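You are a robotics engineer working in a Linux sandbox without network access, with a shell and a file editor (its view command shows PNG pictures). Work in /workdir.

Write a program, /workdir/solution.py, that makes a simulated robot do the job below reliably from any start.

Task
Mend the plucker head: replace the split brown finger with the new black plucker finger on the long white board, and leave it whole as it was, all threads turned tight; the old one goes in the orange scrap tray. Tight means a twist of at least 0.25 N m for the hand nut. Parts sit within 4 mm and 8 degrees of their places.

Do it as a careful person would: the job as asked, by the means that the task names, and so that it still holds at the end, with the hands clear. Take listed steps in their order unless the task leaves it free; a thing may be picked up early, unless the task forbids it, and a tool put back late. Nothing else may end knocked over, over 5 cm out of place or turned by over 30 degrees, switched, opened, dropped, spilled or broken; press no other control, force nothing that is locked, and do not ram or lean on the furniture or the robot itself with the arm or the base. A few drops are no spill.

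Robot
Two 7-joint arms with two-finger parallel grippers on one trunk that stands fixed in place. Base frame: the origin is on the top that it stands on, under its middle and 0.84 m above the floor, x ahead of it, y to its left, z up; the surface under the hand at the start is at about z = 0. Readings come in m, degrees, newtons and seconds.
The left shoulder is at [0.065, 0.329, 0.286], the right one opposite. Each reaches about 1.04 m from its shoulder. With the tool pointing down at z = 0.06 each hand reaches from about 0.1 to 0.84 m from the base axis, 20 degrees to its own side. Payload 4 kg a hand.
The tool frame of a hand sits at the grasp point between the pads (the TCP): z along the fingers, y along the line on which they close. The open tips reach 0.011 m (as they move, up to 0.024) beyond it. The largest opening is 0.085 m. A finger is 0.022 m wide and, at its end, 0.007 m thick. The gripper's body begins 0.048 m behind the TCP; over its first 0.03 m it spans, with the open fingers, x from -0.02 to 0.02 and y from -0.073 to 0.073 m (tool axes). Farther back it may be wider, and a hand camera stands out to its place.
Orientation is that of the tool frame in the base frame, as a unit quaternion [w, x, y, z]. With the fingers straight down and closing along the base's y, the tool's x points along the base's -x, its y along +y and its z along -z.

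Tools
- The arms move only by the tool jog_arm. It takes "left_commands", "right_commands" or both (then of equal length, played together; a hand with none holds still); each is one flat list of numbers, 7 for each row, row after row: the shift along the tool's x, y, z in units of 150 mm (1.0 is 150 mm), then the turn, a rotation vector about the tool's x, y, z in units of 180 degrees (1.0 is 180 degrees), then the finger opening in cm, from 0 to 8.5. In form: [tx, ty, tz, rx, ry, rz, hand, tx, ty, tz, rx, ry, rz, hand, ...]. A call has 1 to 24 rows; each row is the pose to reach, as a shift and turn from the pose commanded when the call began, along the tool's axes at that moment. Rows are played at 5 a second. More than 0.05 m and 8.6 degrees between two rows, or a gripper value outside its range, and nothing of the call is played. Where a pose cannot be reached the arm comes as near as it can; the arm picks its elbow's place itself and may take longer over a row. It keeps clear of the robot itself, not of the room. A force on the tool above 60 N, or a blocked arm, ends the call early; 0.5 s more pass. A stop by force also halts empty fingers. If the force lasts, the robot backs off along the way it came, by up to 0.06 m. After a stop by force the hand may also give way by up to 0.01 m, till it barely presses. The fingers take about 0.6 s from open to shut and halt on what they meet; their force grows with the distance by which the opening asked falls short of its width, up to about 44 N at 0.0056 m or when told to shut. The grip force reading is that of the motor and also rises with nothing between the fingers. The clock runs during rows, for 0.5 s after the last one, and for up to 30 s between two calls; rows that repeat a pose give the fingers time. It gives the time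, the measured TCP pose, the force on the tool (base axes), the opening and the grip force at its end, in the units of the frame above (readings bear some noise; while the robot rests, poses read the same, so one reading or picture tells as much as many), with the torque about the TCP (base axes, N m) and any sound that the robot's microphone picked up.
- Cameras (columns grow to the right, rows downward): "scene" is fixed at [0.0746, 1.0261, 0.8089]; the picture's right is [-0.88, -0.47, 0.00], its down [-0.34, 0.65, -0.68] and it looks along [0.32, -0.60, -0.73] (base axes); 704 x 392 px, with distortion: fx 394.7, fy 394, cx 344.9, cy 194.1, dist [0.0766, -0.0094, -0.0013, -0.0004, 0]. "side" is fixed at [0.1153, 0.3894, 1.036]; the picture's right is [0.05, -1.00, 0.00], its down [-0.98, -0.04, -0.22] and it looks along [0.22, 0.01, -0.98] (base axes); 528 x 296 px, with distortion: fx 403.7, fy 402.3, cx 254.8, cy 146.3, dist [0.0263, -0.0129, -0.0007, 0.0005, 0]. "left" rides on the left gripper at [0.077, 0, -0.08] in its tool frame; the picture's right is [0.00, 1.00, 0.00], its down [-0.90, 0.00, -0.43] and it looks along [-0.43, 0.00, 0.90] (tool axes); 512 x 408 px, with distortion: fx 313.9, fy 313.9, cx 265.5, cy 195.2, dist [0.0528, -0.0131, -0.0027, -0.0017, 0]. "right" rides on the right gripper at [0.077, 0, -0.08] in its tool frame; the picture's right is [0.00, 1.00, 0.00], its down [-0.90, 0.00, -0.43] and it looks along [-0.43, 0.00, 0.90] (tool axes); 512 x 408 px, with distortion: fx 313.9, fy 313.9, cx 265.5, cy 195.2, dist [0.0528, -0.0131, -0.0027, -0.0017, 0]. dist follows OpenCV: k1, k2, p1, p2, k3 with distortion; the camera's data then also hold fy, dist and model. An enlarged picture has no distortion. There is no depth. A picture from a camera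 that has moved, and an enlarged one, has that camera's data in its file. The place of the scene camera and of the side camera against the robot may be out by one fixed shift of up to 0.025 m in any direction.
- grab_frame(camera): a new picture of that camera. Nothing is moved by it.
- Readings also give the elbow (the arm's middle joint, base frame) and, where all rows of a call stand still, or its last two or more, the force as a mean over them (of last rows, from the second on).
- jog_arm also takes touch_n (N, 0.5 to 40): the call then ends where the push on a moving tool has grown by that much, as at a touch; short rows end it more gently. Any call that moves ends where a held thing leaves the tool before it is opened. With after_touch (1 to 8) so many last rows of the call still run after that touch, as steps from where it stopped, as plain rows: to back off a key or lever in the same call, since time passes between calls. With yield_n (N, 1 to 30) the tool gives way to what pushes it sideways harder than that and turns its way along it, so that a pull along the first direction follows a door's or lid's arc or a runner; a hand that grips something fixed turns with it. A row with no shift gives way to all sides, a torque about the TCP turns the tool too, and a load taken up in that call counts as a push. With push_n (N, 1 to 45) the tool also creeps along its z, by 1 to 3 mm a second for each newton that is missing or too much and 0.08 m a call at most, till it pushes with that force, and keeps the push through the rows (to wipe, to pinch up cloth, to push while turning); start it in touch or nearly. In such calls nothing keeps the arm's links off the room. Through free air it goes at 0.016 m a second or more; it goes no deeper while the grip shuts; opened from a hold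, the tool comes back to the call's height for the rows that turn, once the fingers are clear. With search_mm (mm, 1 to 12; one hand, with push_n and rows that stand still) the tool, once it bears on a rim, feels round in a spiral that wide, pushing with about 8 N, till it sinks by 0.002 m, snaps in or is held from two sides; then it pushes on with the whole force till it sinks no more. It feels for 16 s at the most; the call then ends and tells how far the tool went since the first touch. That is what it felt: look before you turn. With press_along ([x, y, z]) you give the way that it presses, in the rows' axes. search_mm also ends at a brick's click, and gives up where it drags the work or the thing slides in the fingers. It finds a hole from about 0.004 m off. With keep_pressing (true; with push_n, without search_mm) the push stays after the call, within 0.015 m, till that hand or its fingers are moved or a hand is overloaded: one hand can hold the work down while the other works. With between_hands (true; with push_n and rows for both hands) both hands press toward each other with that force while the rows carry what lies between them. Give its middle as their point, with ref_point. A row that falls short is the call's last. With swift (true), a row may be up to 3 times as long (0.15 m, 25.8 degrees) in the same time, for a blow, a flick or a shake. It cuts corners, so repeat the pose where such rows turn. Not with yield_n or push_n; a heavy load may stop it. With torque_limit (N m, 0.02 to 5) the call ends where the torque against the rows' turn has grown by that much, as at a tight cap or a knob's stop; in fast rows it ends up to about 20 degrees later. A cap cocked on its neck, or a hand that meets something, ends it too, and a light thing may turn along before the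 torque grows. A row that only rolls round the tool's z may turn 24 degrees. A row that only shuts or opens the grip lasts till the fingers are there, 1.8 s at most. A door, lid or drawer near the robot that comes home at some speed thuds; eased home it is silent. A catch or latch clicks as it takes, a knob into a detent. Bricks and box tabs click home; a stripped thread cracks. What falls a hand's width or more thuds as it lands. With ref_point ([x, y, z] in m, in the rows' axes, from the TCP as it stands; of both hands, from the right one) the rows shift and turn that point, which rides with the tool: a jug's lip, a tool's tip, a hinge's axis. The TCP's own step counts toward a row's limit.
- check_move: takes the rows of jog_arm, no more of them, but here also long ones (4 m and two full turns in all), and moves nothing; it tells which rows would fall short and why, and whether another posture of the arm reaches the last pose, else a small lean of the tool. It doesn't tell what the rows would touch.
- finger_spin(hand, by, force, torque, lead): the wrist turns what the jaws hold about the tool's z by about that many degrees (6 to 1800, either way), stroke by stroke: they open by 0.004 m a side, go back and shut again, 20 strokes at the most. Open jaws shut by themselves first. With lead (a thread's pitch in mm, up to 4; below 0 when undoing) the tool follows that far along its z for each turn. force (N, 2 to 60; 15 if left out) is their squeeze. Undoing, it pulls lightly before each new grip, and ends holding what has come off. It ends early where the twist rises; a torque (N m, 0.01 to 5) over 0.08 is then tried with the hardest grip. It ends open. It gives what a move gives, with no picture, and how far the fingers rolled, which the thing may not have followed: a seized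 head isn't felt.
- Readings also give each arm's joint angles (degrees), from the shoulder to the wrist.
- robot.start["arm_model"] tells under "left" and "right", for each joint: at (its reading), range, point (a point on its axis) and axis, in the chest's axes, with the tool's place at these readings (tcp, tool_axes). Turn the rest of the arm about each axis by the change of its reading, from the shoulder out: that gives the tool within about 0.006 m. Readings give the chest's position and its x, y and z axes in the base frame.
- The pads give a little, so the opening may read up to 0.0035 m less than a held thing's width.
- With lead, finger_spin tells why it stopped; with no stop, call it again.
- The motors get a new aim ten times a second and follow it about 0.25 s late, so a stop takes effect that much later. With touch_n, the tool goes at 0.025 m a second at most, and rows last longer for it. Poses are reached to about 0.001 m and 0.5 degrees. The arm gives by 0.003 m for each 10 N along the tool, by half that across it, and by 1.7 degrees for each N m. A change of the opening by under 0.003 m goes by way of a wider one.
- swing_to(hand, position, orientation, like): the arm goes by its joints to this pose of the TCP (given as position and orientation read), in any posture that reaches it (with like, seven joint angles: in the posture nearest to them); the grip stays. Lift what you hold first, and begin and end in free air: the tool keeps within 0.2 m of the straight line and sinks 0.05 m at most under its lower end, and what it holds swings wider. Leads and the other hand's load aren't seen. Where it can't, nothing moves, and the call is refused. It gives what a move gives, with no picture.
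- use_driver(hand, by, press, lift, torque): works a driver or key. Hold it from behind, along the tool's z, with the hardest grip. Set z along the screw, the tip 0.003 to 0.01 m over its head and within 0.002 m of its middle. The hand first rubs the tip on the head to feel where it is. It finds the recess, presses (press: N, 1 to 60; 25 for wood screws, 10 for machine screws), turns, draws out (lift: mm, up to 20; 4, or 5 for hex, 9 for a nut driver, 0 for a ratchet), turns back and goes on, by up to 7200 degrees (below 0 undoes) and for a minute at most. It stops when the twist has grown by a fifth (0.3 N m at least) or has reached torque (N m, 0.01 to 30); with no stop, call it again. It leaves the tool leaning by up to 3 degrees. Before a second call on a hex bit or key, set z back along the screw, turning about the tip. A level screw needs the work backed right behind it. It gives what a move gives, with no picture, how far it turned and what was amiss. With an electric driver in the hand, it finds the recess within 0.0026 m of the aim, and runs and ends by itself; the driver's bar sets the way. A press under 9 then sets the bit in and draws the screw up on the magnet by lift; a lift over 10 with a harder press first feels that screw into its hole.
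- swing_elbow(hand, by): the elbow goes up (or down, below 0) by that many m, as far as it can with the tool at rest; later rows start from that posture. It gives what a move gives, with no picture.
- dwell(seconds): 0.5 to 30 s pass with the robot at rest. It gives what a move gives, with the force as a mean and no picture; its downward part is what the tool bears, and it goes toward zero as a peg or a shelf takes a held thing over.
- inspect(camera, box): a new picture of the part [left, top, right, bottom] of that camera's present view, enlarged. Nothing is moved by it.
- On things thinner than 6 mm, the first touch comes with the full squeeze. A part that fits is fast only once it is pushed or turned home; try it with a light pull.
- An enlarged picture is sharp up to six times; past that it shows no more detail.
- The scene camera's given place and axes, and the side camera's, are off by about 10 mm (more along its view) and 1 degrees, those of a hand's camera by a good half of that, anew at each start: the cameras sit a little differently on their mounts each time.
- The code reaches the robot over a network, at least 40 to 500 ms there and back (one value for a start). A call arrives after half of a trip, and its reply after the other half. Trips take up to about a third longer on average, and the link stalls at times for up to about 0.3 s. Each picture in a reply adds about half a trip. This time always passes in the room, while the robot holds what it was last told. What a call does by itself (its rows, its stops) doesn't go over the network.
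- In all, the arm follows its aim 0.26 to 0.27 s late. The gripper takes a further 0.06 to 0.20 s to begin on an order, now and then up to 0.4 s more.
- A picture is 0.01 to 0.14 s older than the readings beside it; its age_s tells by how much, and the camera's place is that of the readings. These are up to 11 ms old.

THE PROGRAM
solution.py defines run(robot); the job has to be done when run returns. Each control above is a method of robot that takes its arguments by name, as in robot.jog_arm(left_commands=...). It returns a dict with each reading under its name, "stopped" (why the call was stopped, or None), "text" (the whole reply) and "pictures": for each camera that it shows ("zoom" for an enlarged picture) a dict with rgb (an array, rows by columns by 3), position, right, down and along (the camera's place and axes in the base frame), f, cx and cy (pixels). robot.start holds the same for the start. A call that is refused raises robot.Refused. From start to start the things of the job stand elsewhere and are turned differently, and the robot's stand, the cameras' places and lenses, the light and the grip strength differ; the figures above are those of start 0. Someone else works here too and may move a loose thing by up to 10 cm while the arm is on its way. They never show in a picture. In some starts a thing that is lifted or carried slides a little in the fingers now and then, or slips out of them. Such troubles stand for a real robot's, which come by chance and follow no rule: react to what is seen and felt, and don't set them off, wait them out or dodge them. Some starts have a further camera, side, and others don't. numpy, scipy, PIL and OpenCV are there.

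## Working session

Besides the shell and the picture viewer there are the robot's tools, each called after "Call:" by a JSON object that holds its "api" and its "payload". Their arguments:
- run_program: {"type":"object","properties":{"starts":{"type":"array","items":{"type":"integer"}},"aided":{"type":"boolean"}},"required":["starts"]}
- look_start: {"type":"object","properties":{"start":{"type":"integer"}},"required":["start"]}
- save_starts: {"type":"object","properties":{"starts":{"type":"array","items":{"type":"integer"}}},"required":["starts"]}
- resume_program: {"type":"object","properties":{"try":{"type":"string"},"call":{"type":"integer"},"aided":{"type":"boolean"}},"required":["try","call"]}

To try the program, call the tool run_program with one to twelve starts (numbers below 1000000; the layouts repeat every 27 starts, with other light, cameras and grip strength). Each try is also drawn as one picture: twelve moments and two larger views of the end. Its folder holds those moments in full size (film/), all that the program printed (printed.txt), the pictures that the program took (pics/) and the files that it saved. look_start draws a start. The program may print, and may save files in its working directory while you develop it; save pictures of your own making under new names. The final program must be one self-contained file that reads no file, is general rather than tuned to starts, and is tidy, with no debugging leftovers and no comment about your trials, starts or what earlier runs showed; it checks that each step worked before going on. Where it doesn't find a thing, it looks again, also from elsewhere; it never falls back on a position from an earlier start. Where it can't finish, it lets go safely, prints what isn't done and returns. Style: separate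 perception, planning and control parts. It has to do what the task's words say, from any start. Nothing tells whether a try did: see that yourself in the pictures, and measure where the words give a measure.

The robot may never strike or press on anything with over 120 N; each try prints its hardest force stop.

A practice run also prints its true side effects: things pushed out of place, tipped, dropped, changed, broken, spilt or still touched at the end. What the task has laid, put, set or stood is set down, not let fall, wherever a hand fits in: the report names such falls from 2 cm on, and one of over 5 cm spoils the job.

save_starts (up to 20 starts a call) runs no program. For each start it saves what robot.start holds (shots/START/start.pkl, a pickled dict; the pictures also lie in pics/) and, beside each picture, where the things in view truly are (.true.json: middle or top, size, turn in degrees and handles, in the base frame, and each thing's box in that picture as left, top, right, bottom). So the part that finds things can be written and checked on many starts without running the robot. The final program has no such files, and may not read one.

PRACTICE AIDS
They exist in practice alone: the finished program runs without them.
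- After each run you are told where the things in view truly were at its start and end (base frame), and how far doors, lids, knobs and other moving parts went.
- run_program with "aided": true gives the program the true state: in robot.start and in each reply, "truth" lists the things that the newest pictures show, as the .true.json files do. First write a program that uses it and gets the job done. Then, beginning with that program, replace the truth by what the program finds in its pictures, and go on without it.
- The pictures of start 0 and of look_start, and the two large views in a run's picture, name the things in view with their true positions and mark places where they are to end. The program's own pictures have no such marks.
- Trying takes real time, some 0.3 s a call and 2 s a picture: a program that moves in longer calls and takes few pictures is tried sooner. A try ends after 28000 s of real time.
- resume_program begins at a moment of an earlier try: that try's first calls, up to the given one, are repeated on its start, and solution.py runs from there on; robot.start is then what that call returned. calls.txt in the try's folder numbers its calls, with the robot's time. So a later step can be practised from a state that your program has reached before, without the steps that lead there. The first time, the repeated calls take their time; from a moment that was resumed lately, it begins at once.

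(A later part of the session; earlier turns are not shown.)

```bash
cd /workdir && ls && wc -l src/*.py && cat src/a_base.py src/b_view.py
```

```text
__pycache__
build.sh
dev.py
ex.py
fake.py
kin.py
lib0.py
lib1.py
mont.py
old
ov.py
pics
runs
shots
show.py
solution.py
src
start0
sub.py
suffix.py
summ.py
tile.py
tmp
widths.py
  341 src/a_base.py
  393 src/b_view.py
  325 src/c_plan.py
  167 src/d_arm.py
  412 src/e_job.py
 1638 total
"""Mend the plucker head: swap its split brown finger for the new black one.

The left arm does the work and sees with its hand camera. The program looks over the bench,
picks the next step from what it sees, does it and looks again, so that a part that slipped
or was moved is simply found anew. Sections: geometry, perception, planning, control, job.
Lengths are in metres and angles in degrees unless a name says otherwise.
"""
from dataclasses import dataclass, field
from itertools import islice, product, takewhile

import cv2
import numpy as np
from scipy.ndimage import binary_fill_holes, map_coordinates
from scipy.optimize import least_squares
from scipy.spatial import cKDTree
from scipy.spatial.transform import Rotation


class Setback(Exception):
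    """A step went wrong in a way that looking again may put right."""


class Refusal(Setback):
    """The robot would not carry out a call, and nothing has moved."""


# ======================================================================================
# Geometry: poses, the shapes of the parts and of the hand, and what is known of the bench
# ======================================================================================

UP = np.array([0.0, 0.0, 1.0])
FINGERS_DOWN = np.diag([1.0, -1.0, -1.0])


def rotation(vector):
    """Matrix of a rotation vector."""
    return cv2.Rodrigues(np.radians(np.asarray(vector, float)))[0]


def rotation_vector(matrix):
    return Rotation.from_matrix(matrix).as_rotvec(degrees=True)


def attitude(tilt, towards):
    """Rotation that tips the z axis towards a bearing and keeps the y axis level."""
    return rotation(towards * UP) @ rotation([0, tilt, 0])


def heading(angle):
    """Level unit vector at this bearing."""
    return np.array([np.cos(np.radians(angle)), np.sin(np.radians(angle)), 0.0])


def bearing(vector):
    return np.degrees(np.arctan2(vector[1], vector[0]))


def wrap(angle, period=360.0):
    return (angle + period / 2) % period - period / 2


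def level_distance(a, b):
    return np.hypot(a[0] - b[0], a[1] - b[1])


@dataclass
class Pose:
    """A place and a rotation. A part's own z is its axis, pointing to its top."""
    p: np.ndarray = field(default_factory=lambda: np.zeros(3))
    R: np.ndarray = field(default_factory=lambda: np.eye(3))

    def __matmul__(self, other):
        return Pose(self.apply(other.p), self.R @ other.R)

    def apply(self, points):
        return np.asarray(points) @ self.R.T + self.p

    def inverse(self):
        return Pose(-self.R.T @ self.p, self.R.T)

    def nudged(self, change):
        """Shifted by change[:3] and turned about its own place by change[3:]."""
        return Pose(self.p + change[:3], rotation(change[3:]) @ self.R)

    def spun(self, angle):
        """Turned about its own axis."""
        return Pose(self.p, self.R @ rotation(angle * UP))

    @property
    def axis(self):
        return self.R[:, 2]

    @property
    def tilt(self):
        return np.degrees(np.arccos(np.clip(self.R[2, 2], -1, 1)))

    @property
    def spin(self):
        return bearing(self.R[:, 0])


def pose_from(place, axes):
    """The pose given by a place and its three axes, which may be rounded."""
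    return Pose(np.array(place), Rotation.from_matrix(np.transpose(axes)).as_matrix())


def tool_rotation(yaw, lean):
    """The tool pointing down with its camera towards yaw, its tips leaning that same way."""
    return attitude(-lean, yaw) @ FINGERS_DOWN


def stance_of(tool, near):
    """A tool pose as six numbers that blend well: place, lean as a level rotation vector, yaw.

    The yaw is counted through full turns, as the wrist does, and taken nearest to `near`.
    """
    lean = (180 - tool.tilt) * heading(bearing(tool.axis) - 90)
    yaw = bearing(rotation(-lean) @ tool.R[:, 0])
    return np.r_[tool.p, lean[:2], near + wrap(yaw - near)]


def pose_of(stance):
    return Pose(stance[:3], rotation([*stance[3:5], 0]) @ rotation(stance[5] * UP) @ FINGERS_DOWN)


def raised(stance, height):
    return stance + [0, 0, height, 0, 0, 0]


def alike(stance, other, distance, angle):
    return np.abs((stance - other) / np.repeat([distance, angle], 3)).max() < 1


def blend(start, goal, step, turn=7.0):
    """Stances on the straight way to the goal, no more than a step and a turn apart."""
    change = goal - start
    count = int(np.ceil(max(np.linalg.norm(change[:3]) / step, np.linalg.norm(change[3:]) / turn, 1)))
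    return np.linspace(start, goal, count + 1)[1:]


def circle(radius, z, centre=(0, 0), count=24):
    angle = np.linspace(0, 2 * np.pi, count, endpoint=False)
    return np.c_[centre[0] + radius * np.cos(angle), centre[1] + radius * np.sin(angle), np.full(count, z)]


@dataclass(eq=False)
class Shape:
    """Something turned: convex sections (z0, r0, z1, r1) along its axis, perhaps with holes."""
    name: str
    colour: str
    sections: list
    holes: list = ()
    copies: list = ((0, 0),)

    def __post_init__(self):
        self.pieces = [np.vstack([circle(r, z, centre, 64 if r > 0.05 else 24) for z, r in ((z0, r0), (z1, r1))])
                       for centre in self.copies for z0, r0, z1, r1 in self.sections]
        self.points = np.vstack([*self.pieces, *self.holes])
        self.radius = np.linalg.norm(self.points[:, :2], axis=1).max()

    def lowest(self, pose):
        return pose.apply(self.points)[:, 2].min()

    def resting(self, place, turn):
        """The pose with this rotation that just touches the level surface at the place."""
        return Pose(place - UP * self.lowest(Pose(R=turn)), turn)


@dataclass(eq=False)
class Part(Shape):
    """A shape that the hand moves."""
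    width: float = 0.0      # between the pads
    pinches: tuple = ()     # where on its axis the pads may aim, best first
    backs: tuple = ()       # how far the TCP may stay behind that point, best first
    slant: int = 0          # the most that the tool may slant against its axis
    seat: float = 0.0       # height of its middle above the hub's underside when fitted
    entry: float = 0.0      # how far it slides down into that seat
    lying: int = 0          # its tilt when it lies on its side
    attitudes: list = ()    # ways that it may come to rest

    def grips(self, slant=180):
        """Poses of the part in the tool frame: the firm ones first, and of those the most natural."""
        most = min(slant, self.slant)
        angles = sorted(range(-most, most + 1, 5), key=abs)
        for firm, pinch, angle, back in product((True, False), self.pinches, angles, self.backs):
            bite = np.abs(heading(angle)) @ [PAD_WIDTH / 2, tip_reach(self.width) - back, 0]    # past the axis
            fits = pinch >= 0 or abs(angle) >= 75    # its foot can only be taken from the side
            if fits and bite > 0.0015 and (bite > 0.0045) == firm:
                turn = tool_rotation(0, angle)
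                yield Pose(pinch * UP - back * turn[:, 2], turn).inverse()


SOCKETS = [0.068 * heading(45 * k)[:2] for k in range(8)]
THREAD_PITCH, THREAD_LENGTH = 0.0015, 0.009
TRAY_LENGTH, TRAY_FLOOR, TRAY_RIM = 0.17, 0.004, 0.034
BOARD_THICKNESS = 0.014
PAD_WIDTH = 0.022

FINGER = dict(sections=[(-0.035, 0.0082, -0.021, 0.0082), (-0.021, 0.0127, -0.015, 0.0127),
                        (-0.015, 0.0095, 0.035, 0.0055)],
              width=0.017, pinches=(0.006, 0.018, 0.028, -0.034, 0.035), backs=(0.014, 0.018, 0.022, 0.025),
              slant=135, seat=0.050, entry=0.014, lying=98,
              attitudes=[np.eye(3)] + [attitude(98, way) for way in range(0, 360, 30)]
              + [attitude(tilt, way) for tilt in (55, 135) for way in range(0, 360, 60)])
NEW = Part("new finger", "black", **FINGER)
OLD = Part("split finger", "brown", **FINGER)
BOSS = Shape("the nut's underside", "brass", [(-0.0145, 0.0095, -0.0075, 0.0095)])
KNOB = Shape("the nut without its boss", "red", [(-0.0075, 0.0205, 0.0075, 0.0205)])
NUT = Part("hand nut", "red", BOSS.sections + KNOB.sections,
           width=0.041, pinches=(0.0,), backs=(0.010, 0.014, 0.018, 0.022),
           slant=135, seat=0.0895, entry=0.018, lying=90,
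           attitudes=[np.eye(3), FINGERS_DOWN] + [attitude(90, way) for way in range(0, 360, 30)]
           + [attitude(40, way) for way in range(0, 360, 60)])
PLATE = Part("finger plate", "blue", [(-0.020, 0.092, -0.016, 0.092), (-0.016, 0.017, 0.020, 0.017)],
             holes=[circle(0.0105, -0.018, socket) for socket in SOCKETS],
             width=0.034, pinches=(0.002,), backs=(0.015,), slant=30, seat=0.055, entry=0.058,
             attitudes=[np.eye(3)] + [attitude(tilt, way) for tilt in (25, 50) for way in range(0, 360, 30)])
DISC = Shape("plate without its holes", PLATE.colour, PLATE.sections)

# The hub's origin is the middle of its underside; its x axis points to the socket to be mended.
HUB = Shape("hub", "steel", [(0.0, 0.095, 0.029, 0.095), (0.029, 0.007, 0.093, 0.007)])
BARE_FINGER = [(0.029, 0.013, 0.035, 0.013), (0.035, 0.0095, 0.085, 0.006)]
COVERED_FINGER = [(0.039, 0.0095, 0.085, 0.006)]


def fingers_in(sockets, covered):
    """What shows of the fingers in these sockets, with or without the plate over them."""
    return Shape("fingers", "finger", COVERED_FINGER if covered else BARE_FINGER, copies=[SOCKETS[k] for k in sockets])


def tip_reach(width):
    """How far the jaws reach beyond the TCP at this opening."""
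    return np.interp(width, [0.016, 0.03, 0.04, 0.06, 0.085], [0.024, 0.0233, 0.0223, 0.0187, 0.011])


def jaw_pieces(width):
    """Convex pieces of both jaws in the tool frame, each as the corners of two rectangles."""
    half, tip, pad = width / 2, tip_reach(width), PAD_WIDTH / 2
    lofts = [((tip, pad, half, half + 0.0075), (tip - 0.038, pad, half, half + 0.0075)),
             ((tip - 0.010, 0.009, half, half + 0.013), (tip - 0.046, 0.014, half + 0.002, half + 0.022)),
             ((tip - 0.040, 0.014, half + 0.002, half + 0.024), (-0.062, 0.020, 0.004, min(0.073, half + 0.056)))]
    return [np.array([(sx * x, side * y, z) for z, x, *ys in loft for y in ys for sx in (-1, 1)])
            for loft in lofts for side in (-1, 1)]


CAMERA_BOX = np.array(list(product((0.05, 0.078, 0.106), (-0.022, 0, 0.022), (-0.07, -0.11))))


def hand_points(width):
    """Points on the outside of the hand in the tool frame: jaws, palm, body, camera and wrist."""
    points = []
    for near, far in (piece.reshape(2, 2, 2, 3) for piece in jaw_pieces(width)):
        corners = np.linspace(near, far, 5)
        points.append(np.linspace(corners[:, :, 0], corners[:, :, 1], 3).reshape(-1, 3))
    points.append(list(product((-0.02, 0, 0.02), np.linspace(-0.03, 0.03, 7), [-0.048])))
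    points += [circle(0.042, -0.08), circle(0.048, -0.13), circle(0.06, -0.17, (0.03, 0)), circle(0.05, -0.25)]
    return np.vstack([*points, CAMERA_BOX])


@dataclass
class Tray:
    """As much of the tray as lies open: rows of x, y and the distance from there to the edge."""
    cells: np.ndarray

    @property
    def middle(self):
        return self.cells[self.cells[:, 2] > 0.95 * self.cells[:, 2].max(), :2].mean(0)

    @property
    def edge(self):
        return self.cells[self.cells[:, 2] < 0.003, :2]

    def depth(self, place):
        """How far inside the opening a place is; negative outside it."""
        return (self.cells[:, 2] - np.linalg.norm(self.cells[:, :2] - place[:2], axis=1)).max()

    def takes_in(self, other):
        """Whether the other is only this same opening, or a part of it."""
        return min(map(self.depth, other.edge)) > -0.008


@dataclass
class Bench:
    """What is known of the things on the bench. A part that is missing from `parts` is not known."""
    hub: Pose = None
    tray: Tray = None
    parts: dict = field(default_factory=dict)
    room: np.ndarray = None     # rows of x, y and the distance from there to anything but bare board
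    tight: bool = True

    @property
    def level(self):
        """Height of the board."""
        return self.hub.p[2] if self.hub else BOARD_THICKNESS

    def seat(self, part):
        """The pose of a part when it is fitted."""
        centre = SOCKETS[0] if part in (OLD, NEW) else (0, 0)
        return self.hub @ Pose(np.array([*centre, part.seat]))

    def fitted(self, part, above=0.004):
        """Whether the part sits in its seat, or straight over it by no more than `above`."""
        pose, seat = self.parts.get(part), self.seat(part)
        return (pose is not None and pose.tilt < 8 and level_distance(pose.p, seat.p) < 0.004
                and pose.p[2] - seat.p[2] < above)

    def lies_on(self, part, base):
        """Whether the part is on the hub or the plate, whichever is given."""
        pose, under = self.parts.get(part), self.hub if base is HUB else self.parts.get(base)
        return (pose is not None and under is not None and level_distance(pose.p, under.p) < base.radius
                and pose.p[2] > base.lowest(under))

    def in_tray(self, part):
        pose = self.parts.get(part)
        return pose is not None and self.tray.depth(pose.p) > 0.003 and pose.p[2] < self.level + 0.045

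    @property
    def plate_astray(self):
        """Whether the plate is neither in its seat nor flat on the board beside the hub."""
        pose = self.parts[PLATE]
        overlaps = level_distance(pose.p, self.hub.p) < HUB.radius + PLATE.radius - 0.005
        return not self.fitted(PLATE) and (overlaps or pose.tilt > 6)

    def note_room(self, room):
        """Take in a new measure of the room. Round a loose plate, which hides the board, the old one stands."""
        if not self.fitted(PLATE):
            hidden = np.linalg.norm(room[:, :2] - self.parts[PLATE].p[:2], axis=1) < 2 * PLATE.radius
            room[hidden] = self.room[hidden]
        self.room = room

    def overhang(self, points):
        """How far low points stand out beyond the board, where there may be things that are not known."""
        low, board = points[points[:, 2] < 0.16, :2], self.room[self.room[:, 2] > 0.01, :2]
        return np.maximum(board.min(0) - low, low - board.max(0)).max(initial=0) if len(board) else 0

    def things(self, but=()):
        """Shapes and poses of the known things, with the seven sound fingers as one."""
        known = [(part, pose) for part, pose in self.parts.items() if part not in but]
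        if self.hub and HUB not in but:
            known += [(HUB, self.hub), (fingers_in(range(1, 8), self.fitted(PLATE)), self.hub)]
        return known


# ======================================================================================
# Perception: colour classes, outlines, and fitting the parts' shapes to them
# ======================================================================================
< truncated lines 378-477 >
..._8, 3)
        return mask

    def silhouette(self, shape, pose):
        return self.paint(map(pose.apply, shape.pieces), map(pose.apply, shape.holes))

    def gaps(self, shape, pose, pixels):
        """Signed distance in pixels from the shape's silhouette, negative inside it."""
        def gap(points):
            corners = self.outline(pose.apply(points))
            side = np.roll(corners, -1, 0) - corners
            normal = side[:, ::-1] * [1, -1] / (np.linalg.norm(side, axis=1, keepdims=True) + 1e-9)
            return (pixels @ normal.T - (normal * corners).sum(1)).max(1)
        solid = np.min([gap(piece) for piece in shape.pieces], 0)
        return np.max([solid] + [-gap(hole) for hole in shape.holes], 0)


class Sight:
    """What a view shows of one colour, leaving out the jaws and the small things that are known."""

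    def __init__(self, view, colour, things=()):
        self.view, self.open = view, view.open.copy()
        for shape, pose in things:
            if shape not in (HUB, PLATE):
                self.open &= ~grown(view.silhouette(shape, pose), 3)
        if colour == NUT.colour:
            self.open &= ~grown(view.classes[BOSS.colour], 2)
        self.mask = cv2.medianBlur(view.classes[colour].astype(np.uint8), 3)
        self.edges = self._edges()

    def _edges(self):
        """Border pixels of the colour, each moved to where the picture changes most."""
        border = np.array(np.nonzero((self.mask > cv2.erode(self.mask, np.ones((3, 3), np.uint8))) & self.open))
        slope = np.array(np.gradient(cv2.GaussianBlur(self.mask.astype(np.float32), (0, 0), 1.5)))
        slope = slope[:, border[0], border[1]]
        normal = -slope / (np.linalg.norm(slope, axis=0) + 1e-9)
        steps = np.arange(-2.5, 3.6, 0.5)
        line = border[:, :, None] + normal[:, :, None] * steps
        profile = np.stack([map_coordinates(self.view.image[..., c], line, order=1, mode="nearest")
                            for c in range(3)], -1)
        change = np.linalg.norm(profile[:, 2:] - profile[:, :-2], axis=-1) ** 4 + 1e-12
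        return (border + normal * (change @ steps[1:-1] / change.sum(1)))[::-1].T

    def edges_near(self, shape, pose, gate, most=160):
        pixels = self.edges[np.abs(self.view.gaps(shape, pose, self.edges)) < gate]
        return pixels[np.linspace(0, len(pixels) - 1, min(most, len(pixels))).astype(int)]

    def blobs(self):
        """Middle and area of each patch of the colour."""
        solid = cv2.morphologyEx(self.mask & self.open, cv2.MORPH_OPEN, np.ones((5, 5), np.uint8))
        contours = cv2.findContours(solid, cv2.RETR_EXTERNAL, cv2.CHAIN_APPROX_SIMPLE)[0]
        moments = [cv2.moments(cv2.convexHull(contour)) for contour in contours]
        return [(np.array([m["m10"], m["m01"]]) / m["m00"], m["m00"]) for m in moments]

    def tally(self, shape, pose):
        """Counts of pixels inside the silhouette and on a rim round it: all, and those of the colour."""
        inside = self.view.silhouette(shape, pose)
        x, y, width, height = cv2.boundingRect(inside)
        window = np.s_[max(y - 6, 0):y + height + 6, max(x - 6, 0):x + width + 6]
        inside, visible, colour = inside[window] > 0, self.open[window], self.mask[window] > 0
        rim = grown(inside, 5) & ~grown(inside, 1)
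        return np.array([np.count_nonzero(area & visible & kind) for area in (inside, rim) for kind in (True, colour)])


def match(shape, pose, sights):
    """How well the shape explains the pictures: 1 if it is all of its colour and its rim is not."""
    inside, hits, rim, spills = sum(sight.tally(shape, pose) for sight in sights)
    return hits / (inside + 20) - spills / (rim + 1)


def misfit(seen, gate):
    """Residuals of (view, shape, pose, pixels) that grow only slowly for stray edges."""
    gaps = np.concatenate([view.gaps(shape, pose, pixels) for view, shape, pose, pixels in seen]) / (gate / 4)
    return 0.75 * np.sign(gaps) * np.sqrt(np.log1p(gaps ** 2))


def fit_pose(shape, guess, sights, spread, axes=np.eye(3)):
    """The pose near the guess whose silhouettes lie on the colour's edges in all the pictures.

    spread says how far the guess may be off in each shift and turn along the axes.
    """
    def pose(x):
        return guess.nudged(((x * spread).reshape(2, 3) @ axes.T).ravel())

    x = np.zeros(6)
    widest = max(spread[:3]) * max(sight.view.scale(guess.p) for sight in sights)
    for gate in np.geomspace(max(1.3 * widest, 8), 3, 3):
        edges = [(sight.view, sight.edges_near(shape, pose(x), gate)) for sight in sights]
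        x = least_squares(lambda x: np.r_[x, misfit([(view, shape, pose(x), pixels) for view, pixels in edges], gate)],
                          x, max_nfev=12, ftol=1e-3).x
    return pose(x)


def find_whole_head(views, level):
    """Roughly where the head stands on the board: a plate with a nut over it, both at their heights."""
    blues, reds = ([Sight(view, part.colour) for view in views] for part in (PLATE, NUT))
    places = [np.r_[sight.view.on_plane(middle, level + PLATE.seat - 0.016)[:2], level]
              for sight in blues for middle, _ in sight.blobs()]
    scores = [match(DISC, Pose(place + PLATE.seat * UP), blues) + match(NUT, Pose(place + NUT.seat * UP), reds)
              for place in places]
    return places[np.argmax(scores)] if max(scores, default=0) > 0.6 else None


def calibrate(camera, views, head):
    """Fit the camera's mount to views of the whole head from several sides; returns the head's exact place."""
    shapes = [DISC, KNOB]
    sights = [(k, Sight(view, shape.colour)) for view in views for k, shape in enumerate(shapes)]
    spread, mount = np.r_[[0.006] * 3, [0.6] * 3, [0.02, 0.02, 0.02, 0, 0, 0] * 2], camera.mount

    def poses(x):
        change = (x * spread).reshape(3, 6)
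        camera.mount = mount.nudged(change[0])
        for view in views:
            view.eye = view.tool @ camera.mount
        return [Pose(head + part.seat * UP).nudged(change[k]) for k, part in ((1, PLATE), (2, NUT))]

    def residuals(x):
        now = poses(x)
        return np.r_[x, misfit([(view, shapes[k], now[k], pixels) for view, k, pixels in edges], gate)]

    x = np.zeros(len(spread))
    for gate in (30, 12, 5, 3):
        edges = [(sight.view, k, sight.edges_near(shapes[k], poses(x)[k], gate)) for k, sight in sights]
        x = least_squares(residuals, x, max_nfev=12, ftol=1e-3).x
    plate = poses(x)[0]
    for view in views:
        view.aim()
    return plate.p - PLATE.seat * UP


def nut_way_up(pose, views):
    """The nut's pose with its axis through its top, as told by the brass boss on its underside."""
    def evidence(pose):
        total = 0
        for view in views:
            shows = view.open & (view.silhouette(BOSS, pose) > 0)
            if pose.axis @ (view.eye.p - pose.apply(-0.0075 * UP)) > 0:
                shows &= view.silhouette(KNOB, pose) == 0
            total += 2.5 * np.count_nonzero(shows & view.classes[BOSS.colour]) - np.count_nonzero(shows)
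        return total

    return max(pose, Pose(pose.p, pose.R @ FINGERS_DOWN), key=evidence)


def fit_part(part, guess, sights, spread):
    """A part's pose near the guess. The plate's spin and the nut's way up do not show in their outlines."""
    pose = fit_pose({PLATE: DISC, NUT: KNOB}.get(part, part), guess, sights, spread)
    if part is PLATE:
        pose = max((pose.spun(angle) for angle in range(-21, 24, 3)), key=lambda pose: match(PLATE, pose, sights))
        return fit_pose(PLATE, pose, sights, [0.001, 0.001, 0.001, 0, 0, 1])
    return nut_way_up(pose, [sight.view for sight in sights]) if part is NUT else pose


def settled(part, pose):
    """The pose in the nearest attitude in which the part rests on a level surface."""
    if part is PLATE:
        return Pose(pose.p, attitude(0, pose.spin))
    tilt = min((0, part.lying, 180) if part is NUT else (0, part.lying), key=lambda tilt: abs(tilt - pose.tilt))
    return Pose(pose.p, attitude(tilt, bearing(pose.axis)))


def supports(part, place, bench):
    """Heights at which the underside of a part at this place can be."""
    heights = [bench.level - BOARD_THICKNESS, bench.level]
    bases = [pose for shape, pose in bench.things(but=[part]) if shape in (HUB, PLATE)]
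    if (any(level_distance(place, pose.p) < HUB.radius + 0.025 for pose in bases)
            or bench.tray.depth(place) > -0.02):
        heights += list(bench.level + np.arange(0.015, 0.1, 0.015))
    return heights


def guesses_from_blob(part, sights, sight, middle, bench):
    """The likeliest few resting poses of a part that shows as a patch with this middle."""
    best = []
    for turn in part.attitudes:
        rise = -part.lowest(Pose(R=turn))
        poses = [Pose(sight.view.on_plane(middle, height + rise), turn) for height in supports(
            part, sight.view.on_plane(middle, bench.level + 0.04), bench)]
        best.append(max(((match(part, pose, sights), pose) for pose in poses), key=lambda pair: pair[0]))
    return [pose for score, pose in sorted(best, key=lambda pair: -pair[0])[:3] if score > 0.25]


def find_part(part, views, bench, expected=None, least=GOOD_MATCH):
    """Poses where the views show the part, best first. The expected pose is tried first."""
    sights = [Sight(view, part.colour, bench.things(but=[part])) for view in views]

    def rated(pose):
        heights = supports(part, pose.p, bench)
        rests = heights[0] - 0.008 < part.lowest(pose) < heights[-1] + 0.012
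        return match(part, pose, sights) * rests

    def fitted(guess):
        """Score and pose; a part is taken to lean on something only if that fits clearly better."""
        level = fit_part(part, settled(part, guess), sights, [0.01, 0.01, 0.01, 0, 0, 10])
        leaning = fit_part(part, guess, sights, [0.01, 0.01, 0.01, 15, 15, 15])
        return max((rated(level), level), (rated(leaning) - 0.07, leaning), key=lambda pair: pair[0])

    found = [fitted(expected)] if expected else []
    if found and found[0][0] > SURE_MATCH:
        return [found[0][1]]
    for sight in sights:
        for middle, area in sight.blobs():
            place = sight.view.on_plane(middle, bench.level + 0.03)
            size = area / (np.pi * (part.radius * sight.view.scale(place)) ** 2)
            known = any(score > SURE_MATCH and level_distance(place, pose.p) < 0.02 for score, pose in found)
            if 0.3 < size < 5 and on_bench(place) and not known:
                found += [fitted(guess) for guess in guesses_from_blob(part, sights, sight, middle, bench)]
    poses = []
    for score, pose in sorted(found, key=lambda pair: -pair[0]):
        if score > least and all(level_distance(pose.p, other.p) > 0.03 for other in poses):
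            poses.append(pose)
    return poses


def on_bench(place):
    """Whether a place is on the part of the counter that the left hand can work on."""
    return 0.12 < place[0] < 0.62 and -0.06 < place[1] < 0.96


def find_hub(views, bench, guess, covered):
    """The hub's pose from its ring of fingers, spun like the guess as nearly as the ring allows."""
    loose = [(part, pose) for part, pose in bench.parts.items() if not bench.fitted(part) or part is NUT]
    sights = [Sight(view, "finger", loose) for view in views]
    ring, sound = fingers_in(range(8), covered), fingers_in(range(1, 8), covered)
    spread = [0.005, 0.005, 0, 0, 0, 4]
    hub = fit_pose(ring, guess, sights, spread)
    if match(sound, hub, sights) < GOOD_MATCH:
        places = sorted((sights[0].view.on_plane(middle, guess.p[2] + 0.05) for middle, _ in sights[0].blobs()),
                        key=lambda place: abs(level_distance(place, guess.p) - 0.068))[:4]
        hubs = [Pose(place - 0.068 * heading(way) - 0.05 * UP, attitude(0, guess.spin + wrap(way - guess.spin, 45)))
                for place in places for way in range(0, 360, 6)]
        hub = fit_pose(ring, max([hub] + hubs, key=lambda pose: match(ring, pose, sights)), sights, spread)
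    return hub if match(ring, hub, sights) > 0.5 else None


def odd_sockets(views, hub, covered):
    """The sockets that are empty or hold a brown finger, the plainest case first."""
    def shares(colour):
        sights = [Sight(view, colour) for view in views]
        tallies = [sum(sight.tally(fingers_in([k], covered), hub) for sight in sights) for k in range(8)]
        return np.array([(hits + 20 * (colour == "finger")) / (inside + 20) for inside, hits, _, _ in tallies])

    black = shares("finger") - shares("brown")
    return [k for k in np.argsort(black) if black[k] < 0.5 * np.median(black)]


def patches_of(cells):
    """The connected patches of a map, the largest first."""
    count, labels = cv2.connectedComponents(cells)
    sizes = np.bincount(labels.ravel())
    return (labels == k for k in sorted(range(1, count), key=lambda k: -sizes[k]))


def depths(patch):
    """Rows of x, y and the distance from there to the outside of the patch, as a map."""
    return np.dstack([GRID, CELL * cv2.distanceTransform(patch.astype(np.uint8), cv2.DIST_L2, 5)])


def find_tray(views, level):
    """Where the views show orange at the height of the tray's rim, and none of them shows white."""
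    orange, white = (np.max([view.from_above(view.classes[colour], level + TRAY_RIM) for view in views], 0)
                     for colour in ("orange", "bare"))
    cells = binary_fill_holes(orange & ~white).astype(np.uint8)
    for patch in islice(patches_of(cv2.morphologyEx(cells, cv2.MORPH_OPEN, np.ones((5, 5), np.uint8))), 4):
        tray = Tray(depths(patch)[patch])
        length = max(cv2.minAreaRect(tray.edge.astype(np.float32))[1])
        if tray.depth(tray.middle) > 0.014 and 0.06 < length < TRAY_LENGTH + 0.04:
            return tray
    return None


def measure_room(views, level):
    """Rows of x, y and the distance from there to the nearest place that no view shows as bare board."""
    bare = np.max([view.from_above(~grown(~(view.classes["bare"] & view.open), 5), level) for view in views], 0)
    large = takewhile(lambda patch: patch.sum() * CELL ** 2 > 0.02, patches_of(bare))
    return depths(sum(large, np.zeros_like(bare)))[::4, ::4].reshape(-1, 3)


def check_grip(part, grip, view, bench):
    """The part's pose in the tool frame as the view shows it, or None if it does not show it well.

    Between the pads a part can only slide, along its axis or downwards.
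    """
    sights = [Sight(view, part.colour, bench.things(but=[part]))]
    held = view.tool @ grip
    slides = [Pose(held.p - way * slide, held.R) for way in (held.axis, UP) for slide in np.arange(-12, 36, 2) / 1000]
    best = max(slides, key=lambda pose: match(part, pose, sights) - 2 * np.linalg.norm(pose.p - held.p))
    pose = fit_pose(KNOB if part is NUT else part, best, sights, [0.0003, 0.0002, 0.001, 0, 0, 0], view.tool.R)
    return view.tool.inverse() @ pose if match(part, pose, sights) > GOOD_MATCH else None
```

```bash
cd /workdir && sed -n 1,140p src/b_view.py
```

```text
# ======================================================================================
# Perception: colour classes, outlines, and fitting the parts' shapes to them
# ======================================================================================

WEAK_MATCH, FAIR_MATCH, GOOD_MATCH, SURE_MATCH = 0.42, 0.5, 0.62, 0.74
CELL = 0.0025
GRID = np.dstack(np.mgrid[0.1:0.6:CELL, -0.1:1.0:CELL])     # places on the part of the counter in reach


def grown(mask, pixels):
    kernel = cv2.getStructuringElement(cv2.MORPH_ELLIPSE, (2 * pixels + 1,) * 2)
    return cv2.dilate(mask.astype(np.uint8), kernel).astype(bool)


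def balanced(rgb):
    """The picture, smoothed and scaled so that its white surfaces come out as 1, 1, 1."""
    image = cv2.GaussianBlur(rgb.astype(np.float32), (0, 0), 0.8)
    high, low = image.max(2), image.min(2)
    pale = (low > 0.7 * high) & (high > 0.5 * np.percentile(high, 90))
    unclipped = pale & (high < 245)
    cast = np.median(image[unclipped], 0) if unclipped.sum() > 500 else np.ones(3)
    white = max(np.percentile(high[pale], 70), 160.0) if pale.sum() > 500 else 200.0
    return image * (cast.mean() / cast / white).astype(np.float32)


def colour_classes(image):
    """Masks of the colours in the job."""
    hue, _, value = cv2.split(cv2.cvtColor(image, cv2.COLOR_RGB2HSV))
    chroma = value - image.min(2)
    strength = chroma / (value + 0.05)
    around = cv2.morphologyEx(value, cv2.MORPH_CLOSE, np.ones((61, 61), np.uint8))
    warm = np.abs(hue - 30) < 18
    classes = {"blue": (np.abs(hue - 218) < 22) & (strength > 0.27) & (chroma > 0.075),
               "red": (np.abs(wrap(hue + 12)) < 24) & (strength > 0.24),
               "brass": (np.abs(hue - 45) < 27) & (strength > 0.2),
               "orange": warm & ((strength > 0.5) | (strength > 0.3) & (value > 0.65))}
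    dark = ((value < 0.17) | (value < 0.33) & (value < 0.6 * around)) & ~(classes["blue"] | classes["red"])
    brown = warm & (strength > 0.14) & (value < 0.75) & (strength < np.where(hue < 24, 0.33, 0.55))
    classes["brown"] = brown | dark & ~grown(~grown(brown, 5), 5)    # with the deep shade between its ribs
    classes["black"] = dark & ~(warm & (strength > 0.22))
    classes["finger"] = dark | brown & (strength > 0.22)
    contrast = np.linalg.norm(np.gradient(cv2.GaussianBlur(value, (0, 0), 1.2)), axis=0) / value.clip(0.05)
    classes["bare"] = (value > 0.45) & (value < 1.12) & (strength < 0.15) & (contrast < 0.03)
    return classes


class Camera:
    """The hand camera: its lens, and its mount in the tool frame."""

    def __init__(self, picture, tool):
        self.K = np.array([[picture["f"], 0, picture["cx"]],
                           [0, picture.get("fy", picture["f"]), picture["cy"]], [0, 0, 1]])
        self.size = picture["rgb"].shape[:2]
        self.maps = cv2.initUndistortRectifyMap(self.K, np.array(picture.get("dist", np.zeros(5))), None,
                                                self.K, self.size[::-1], cv2.CV_32FC1)
        self.valid = ~grown(cv2.remap(np.ones(self.size, np.uint8), *self.maps, cv2.INTER_NEAREST) == 0, 2)
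        axes = [picture["right"], picture["down"], picture["along"]]
        self.mount = tool.inverse() @ pose_from(picture["position"], axes)


class View:
    """One picture of the hand camera, free of distortion, with the hand's state at that time."""

    def __init__(self, camera, rgb, tool, width):
        self.camera, self.tool, self.width = camera, tool, width
        self.image = balanced(cv2.remap(np.ascontiguousarray(rgb), *camera.maps, cv2.INTER_LINEAR,
                                        borderMode=cv2.BORDER_REPLICATE))
        self.classes = colour_classes(self.image)
        self.aim()

    def aim(self):
        """Work out from the camera's mount where it looks from, and which pixels the jaws leave open."""
        self.eye = self.tool @ self.camera.mount
        self.open = self.camera.valid & ~grown(self.paint(map(self.tool.apply, jaw_pieces(self.width))), 3)

    def project(self, points):
        local = (points - self.eye.p) @ self.eye.R
        return local[..., :2] / np.maximum(local[..., 2:], 0.01) * np.diag(self.camera.K)[:2] + self.camera.K[:2, 2]

    def on_plane(self, pixel, height):
        """Where the pixel's ray meets the level plane at this height."""
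        ray = self.eye.R @ np.linalg.solve(self.camera.K, [*pixel, 1.0])
        return self.eye.p + ray * (height - self.eye.p[2]) / min(ray[2], -1e-3)

    def from_above(self, mask, height):
        """The open part of a mask as it falls on the GRID at this height."""
        pixels = self.project(np.dstack([GRID, np.full(GRID.shape[:2], height)])).astype(np.float32)
        return cv2.remap((mask & self.open).astype(np.uint8), pixels[..., 0], pixels[..., 1], cv2.INTER_NEAREST)

    def scale(self, place):
        """Pixels to the metre at this place."""
        return self.camera.K[0, 0] / np.linalg.norm(place - self.eye.p)

    def outline(self, points):
        pixels = self.project(points)
        return pixels[cv2.convexHull(pixels.astype(np.float32), returnPoints=False)[:, 0]]

    def paint(self, pieces, holes=()):
        """Mask of the pixels that these convex pieces cover."""
        mask = np.zeros(self.camera.size, np.uint8)
        for group, value in ((pieces, 1), (holes, 0)):
            for piece in group:
                cv2.fillConvexPoly(mask, np.round(self.outline(piece) * 8).astype(np.int32), value, cv2.LINE_8, 3)
        return mask

    def silhouette(self, shape, pose):
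        return self.paint(map(pose.apply, shape.pieces), map(pose.apply, shape.holes))

    def gaps(self, shape, pose, pixels):
        """Signed distance in pixels from the shape's silhouette, negative inside it."""
        def gap(points):
            corners = self.outline(pose.apply(points))
            side = np.roll(corners, -1, 0) - corners
            normal = side[:, ::-1] * [1, -1] / (np.linalg.norm(side, axis=1, keepdims=True) + 1e-9)
            return (pixels @ normal.T - (normal * corners).sum(1)).max(1)
        solid = np.min([gap(piece) for piece in shape.pieces], 0)
        return np.max([solid] + [-gap(hole) for hole in shape.holes], 0)


class Sight:
    """What a view shows of one colour, leaving out the jaws and the small things that are known."""

    def __init__(self, view, colour, things=()):
        self.view, self.open = view, view.open.copy()
        for shape, pose in things:
            if shape not in (HUB, PLATE):
                self.open &= ~grown(view.silhouette(shape, pose), 3)
        if colour == NUT.colour:
            self.open &= ~grown(view.classes[BOSS.colour], 2)
        self.mask = cv2.medianBlur(view.classes[colour].astype(np.uint8), 3)
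        self.edges = self._edges()

    def _edges(self):
        """Border pixels of the colour, each moved to where the picture changes most."""
        border = np.array(np.nonzero((self.mask > cv2.erode(self.mask, np.ones((3, 3), np.uint8))) & self.open))
        slope = np.array(np.gradient(cv2.GaussianBlur(self.mask.astype(np.float32), (0, 0), 1.5)))
        slope = slope[:, border[0], border[1]]
        normal = -slope / (np.linalg.norm(slope, axis=0) + 1e-9)
```

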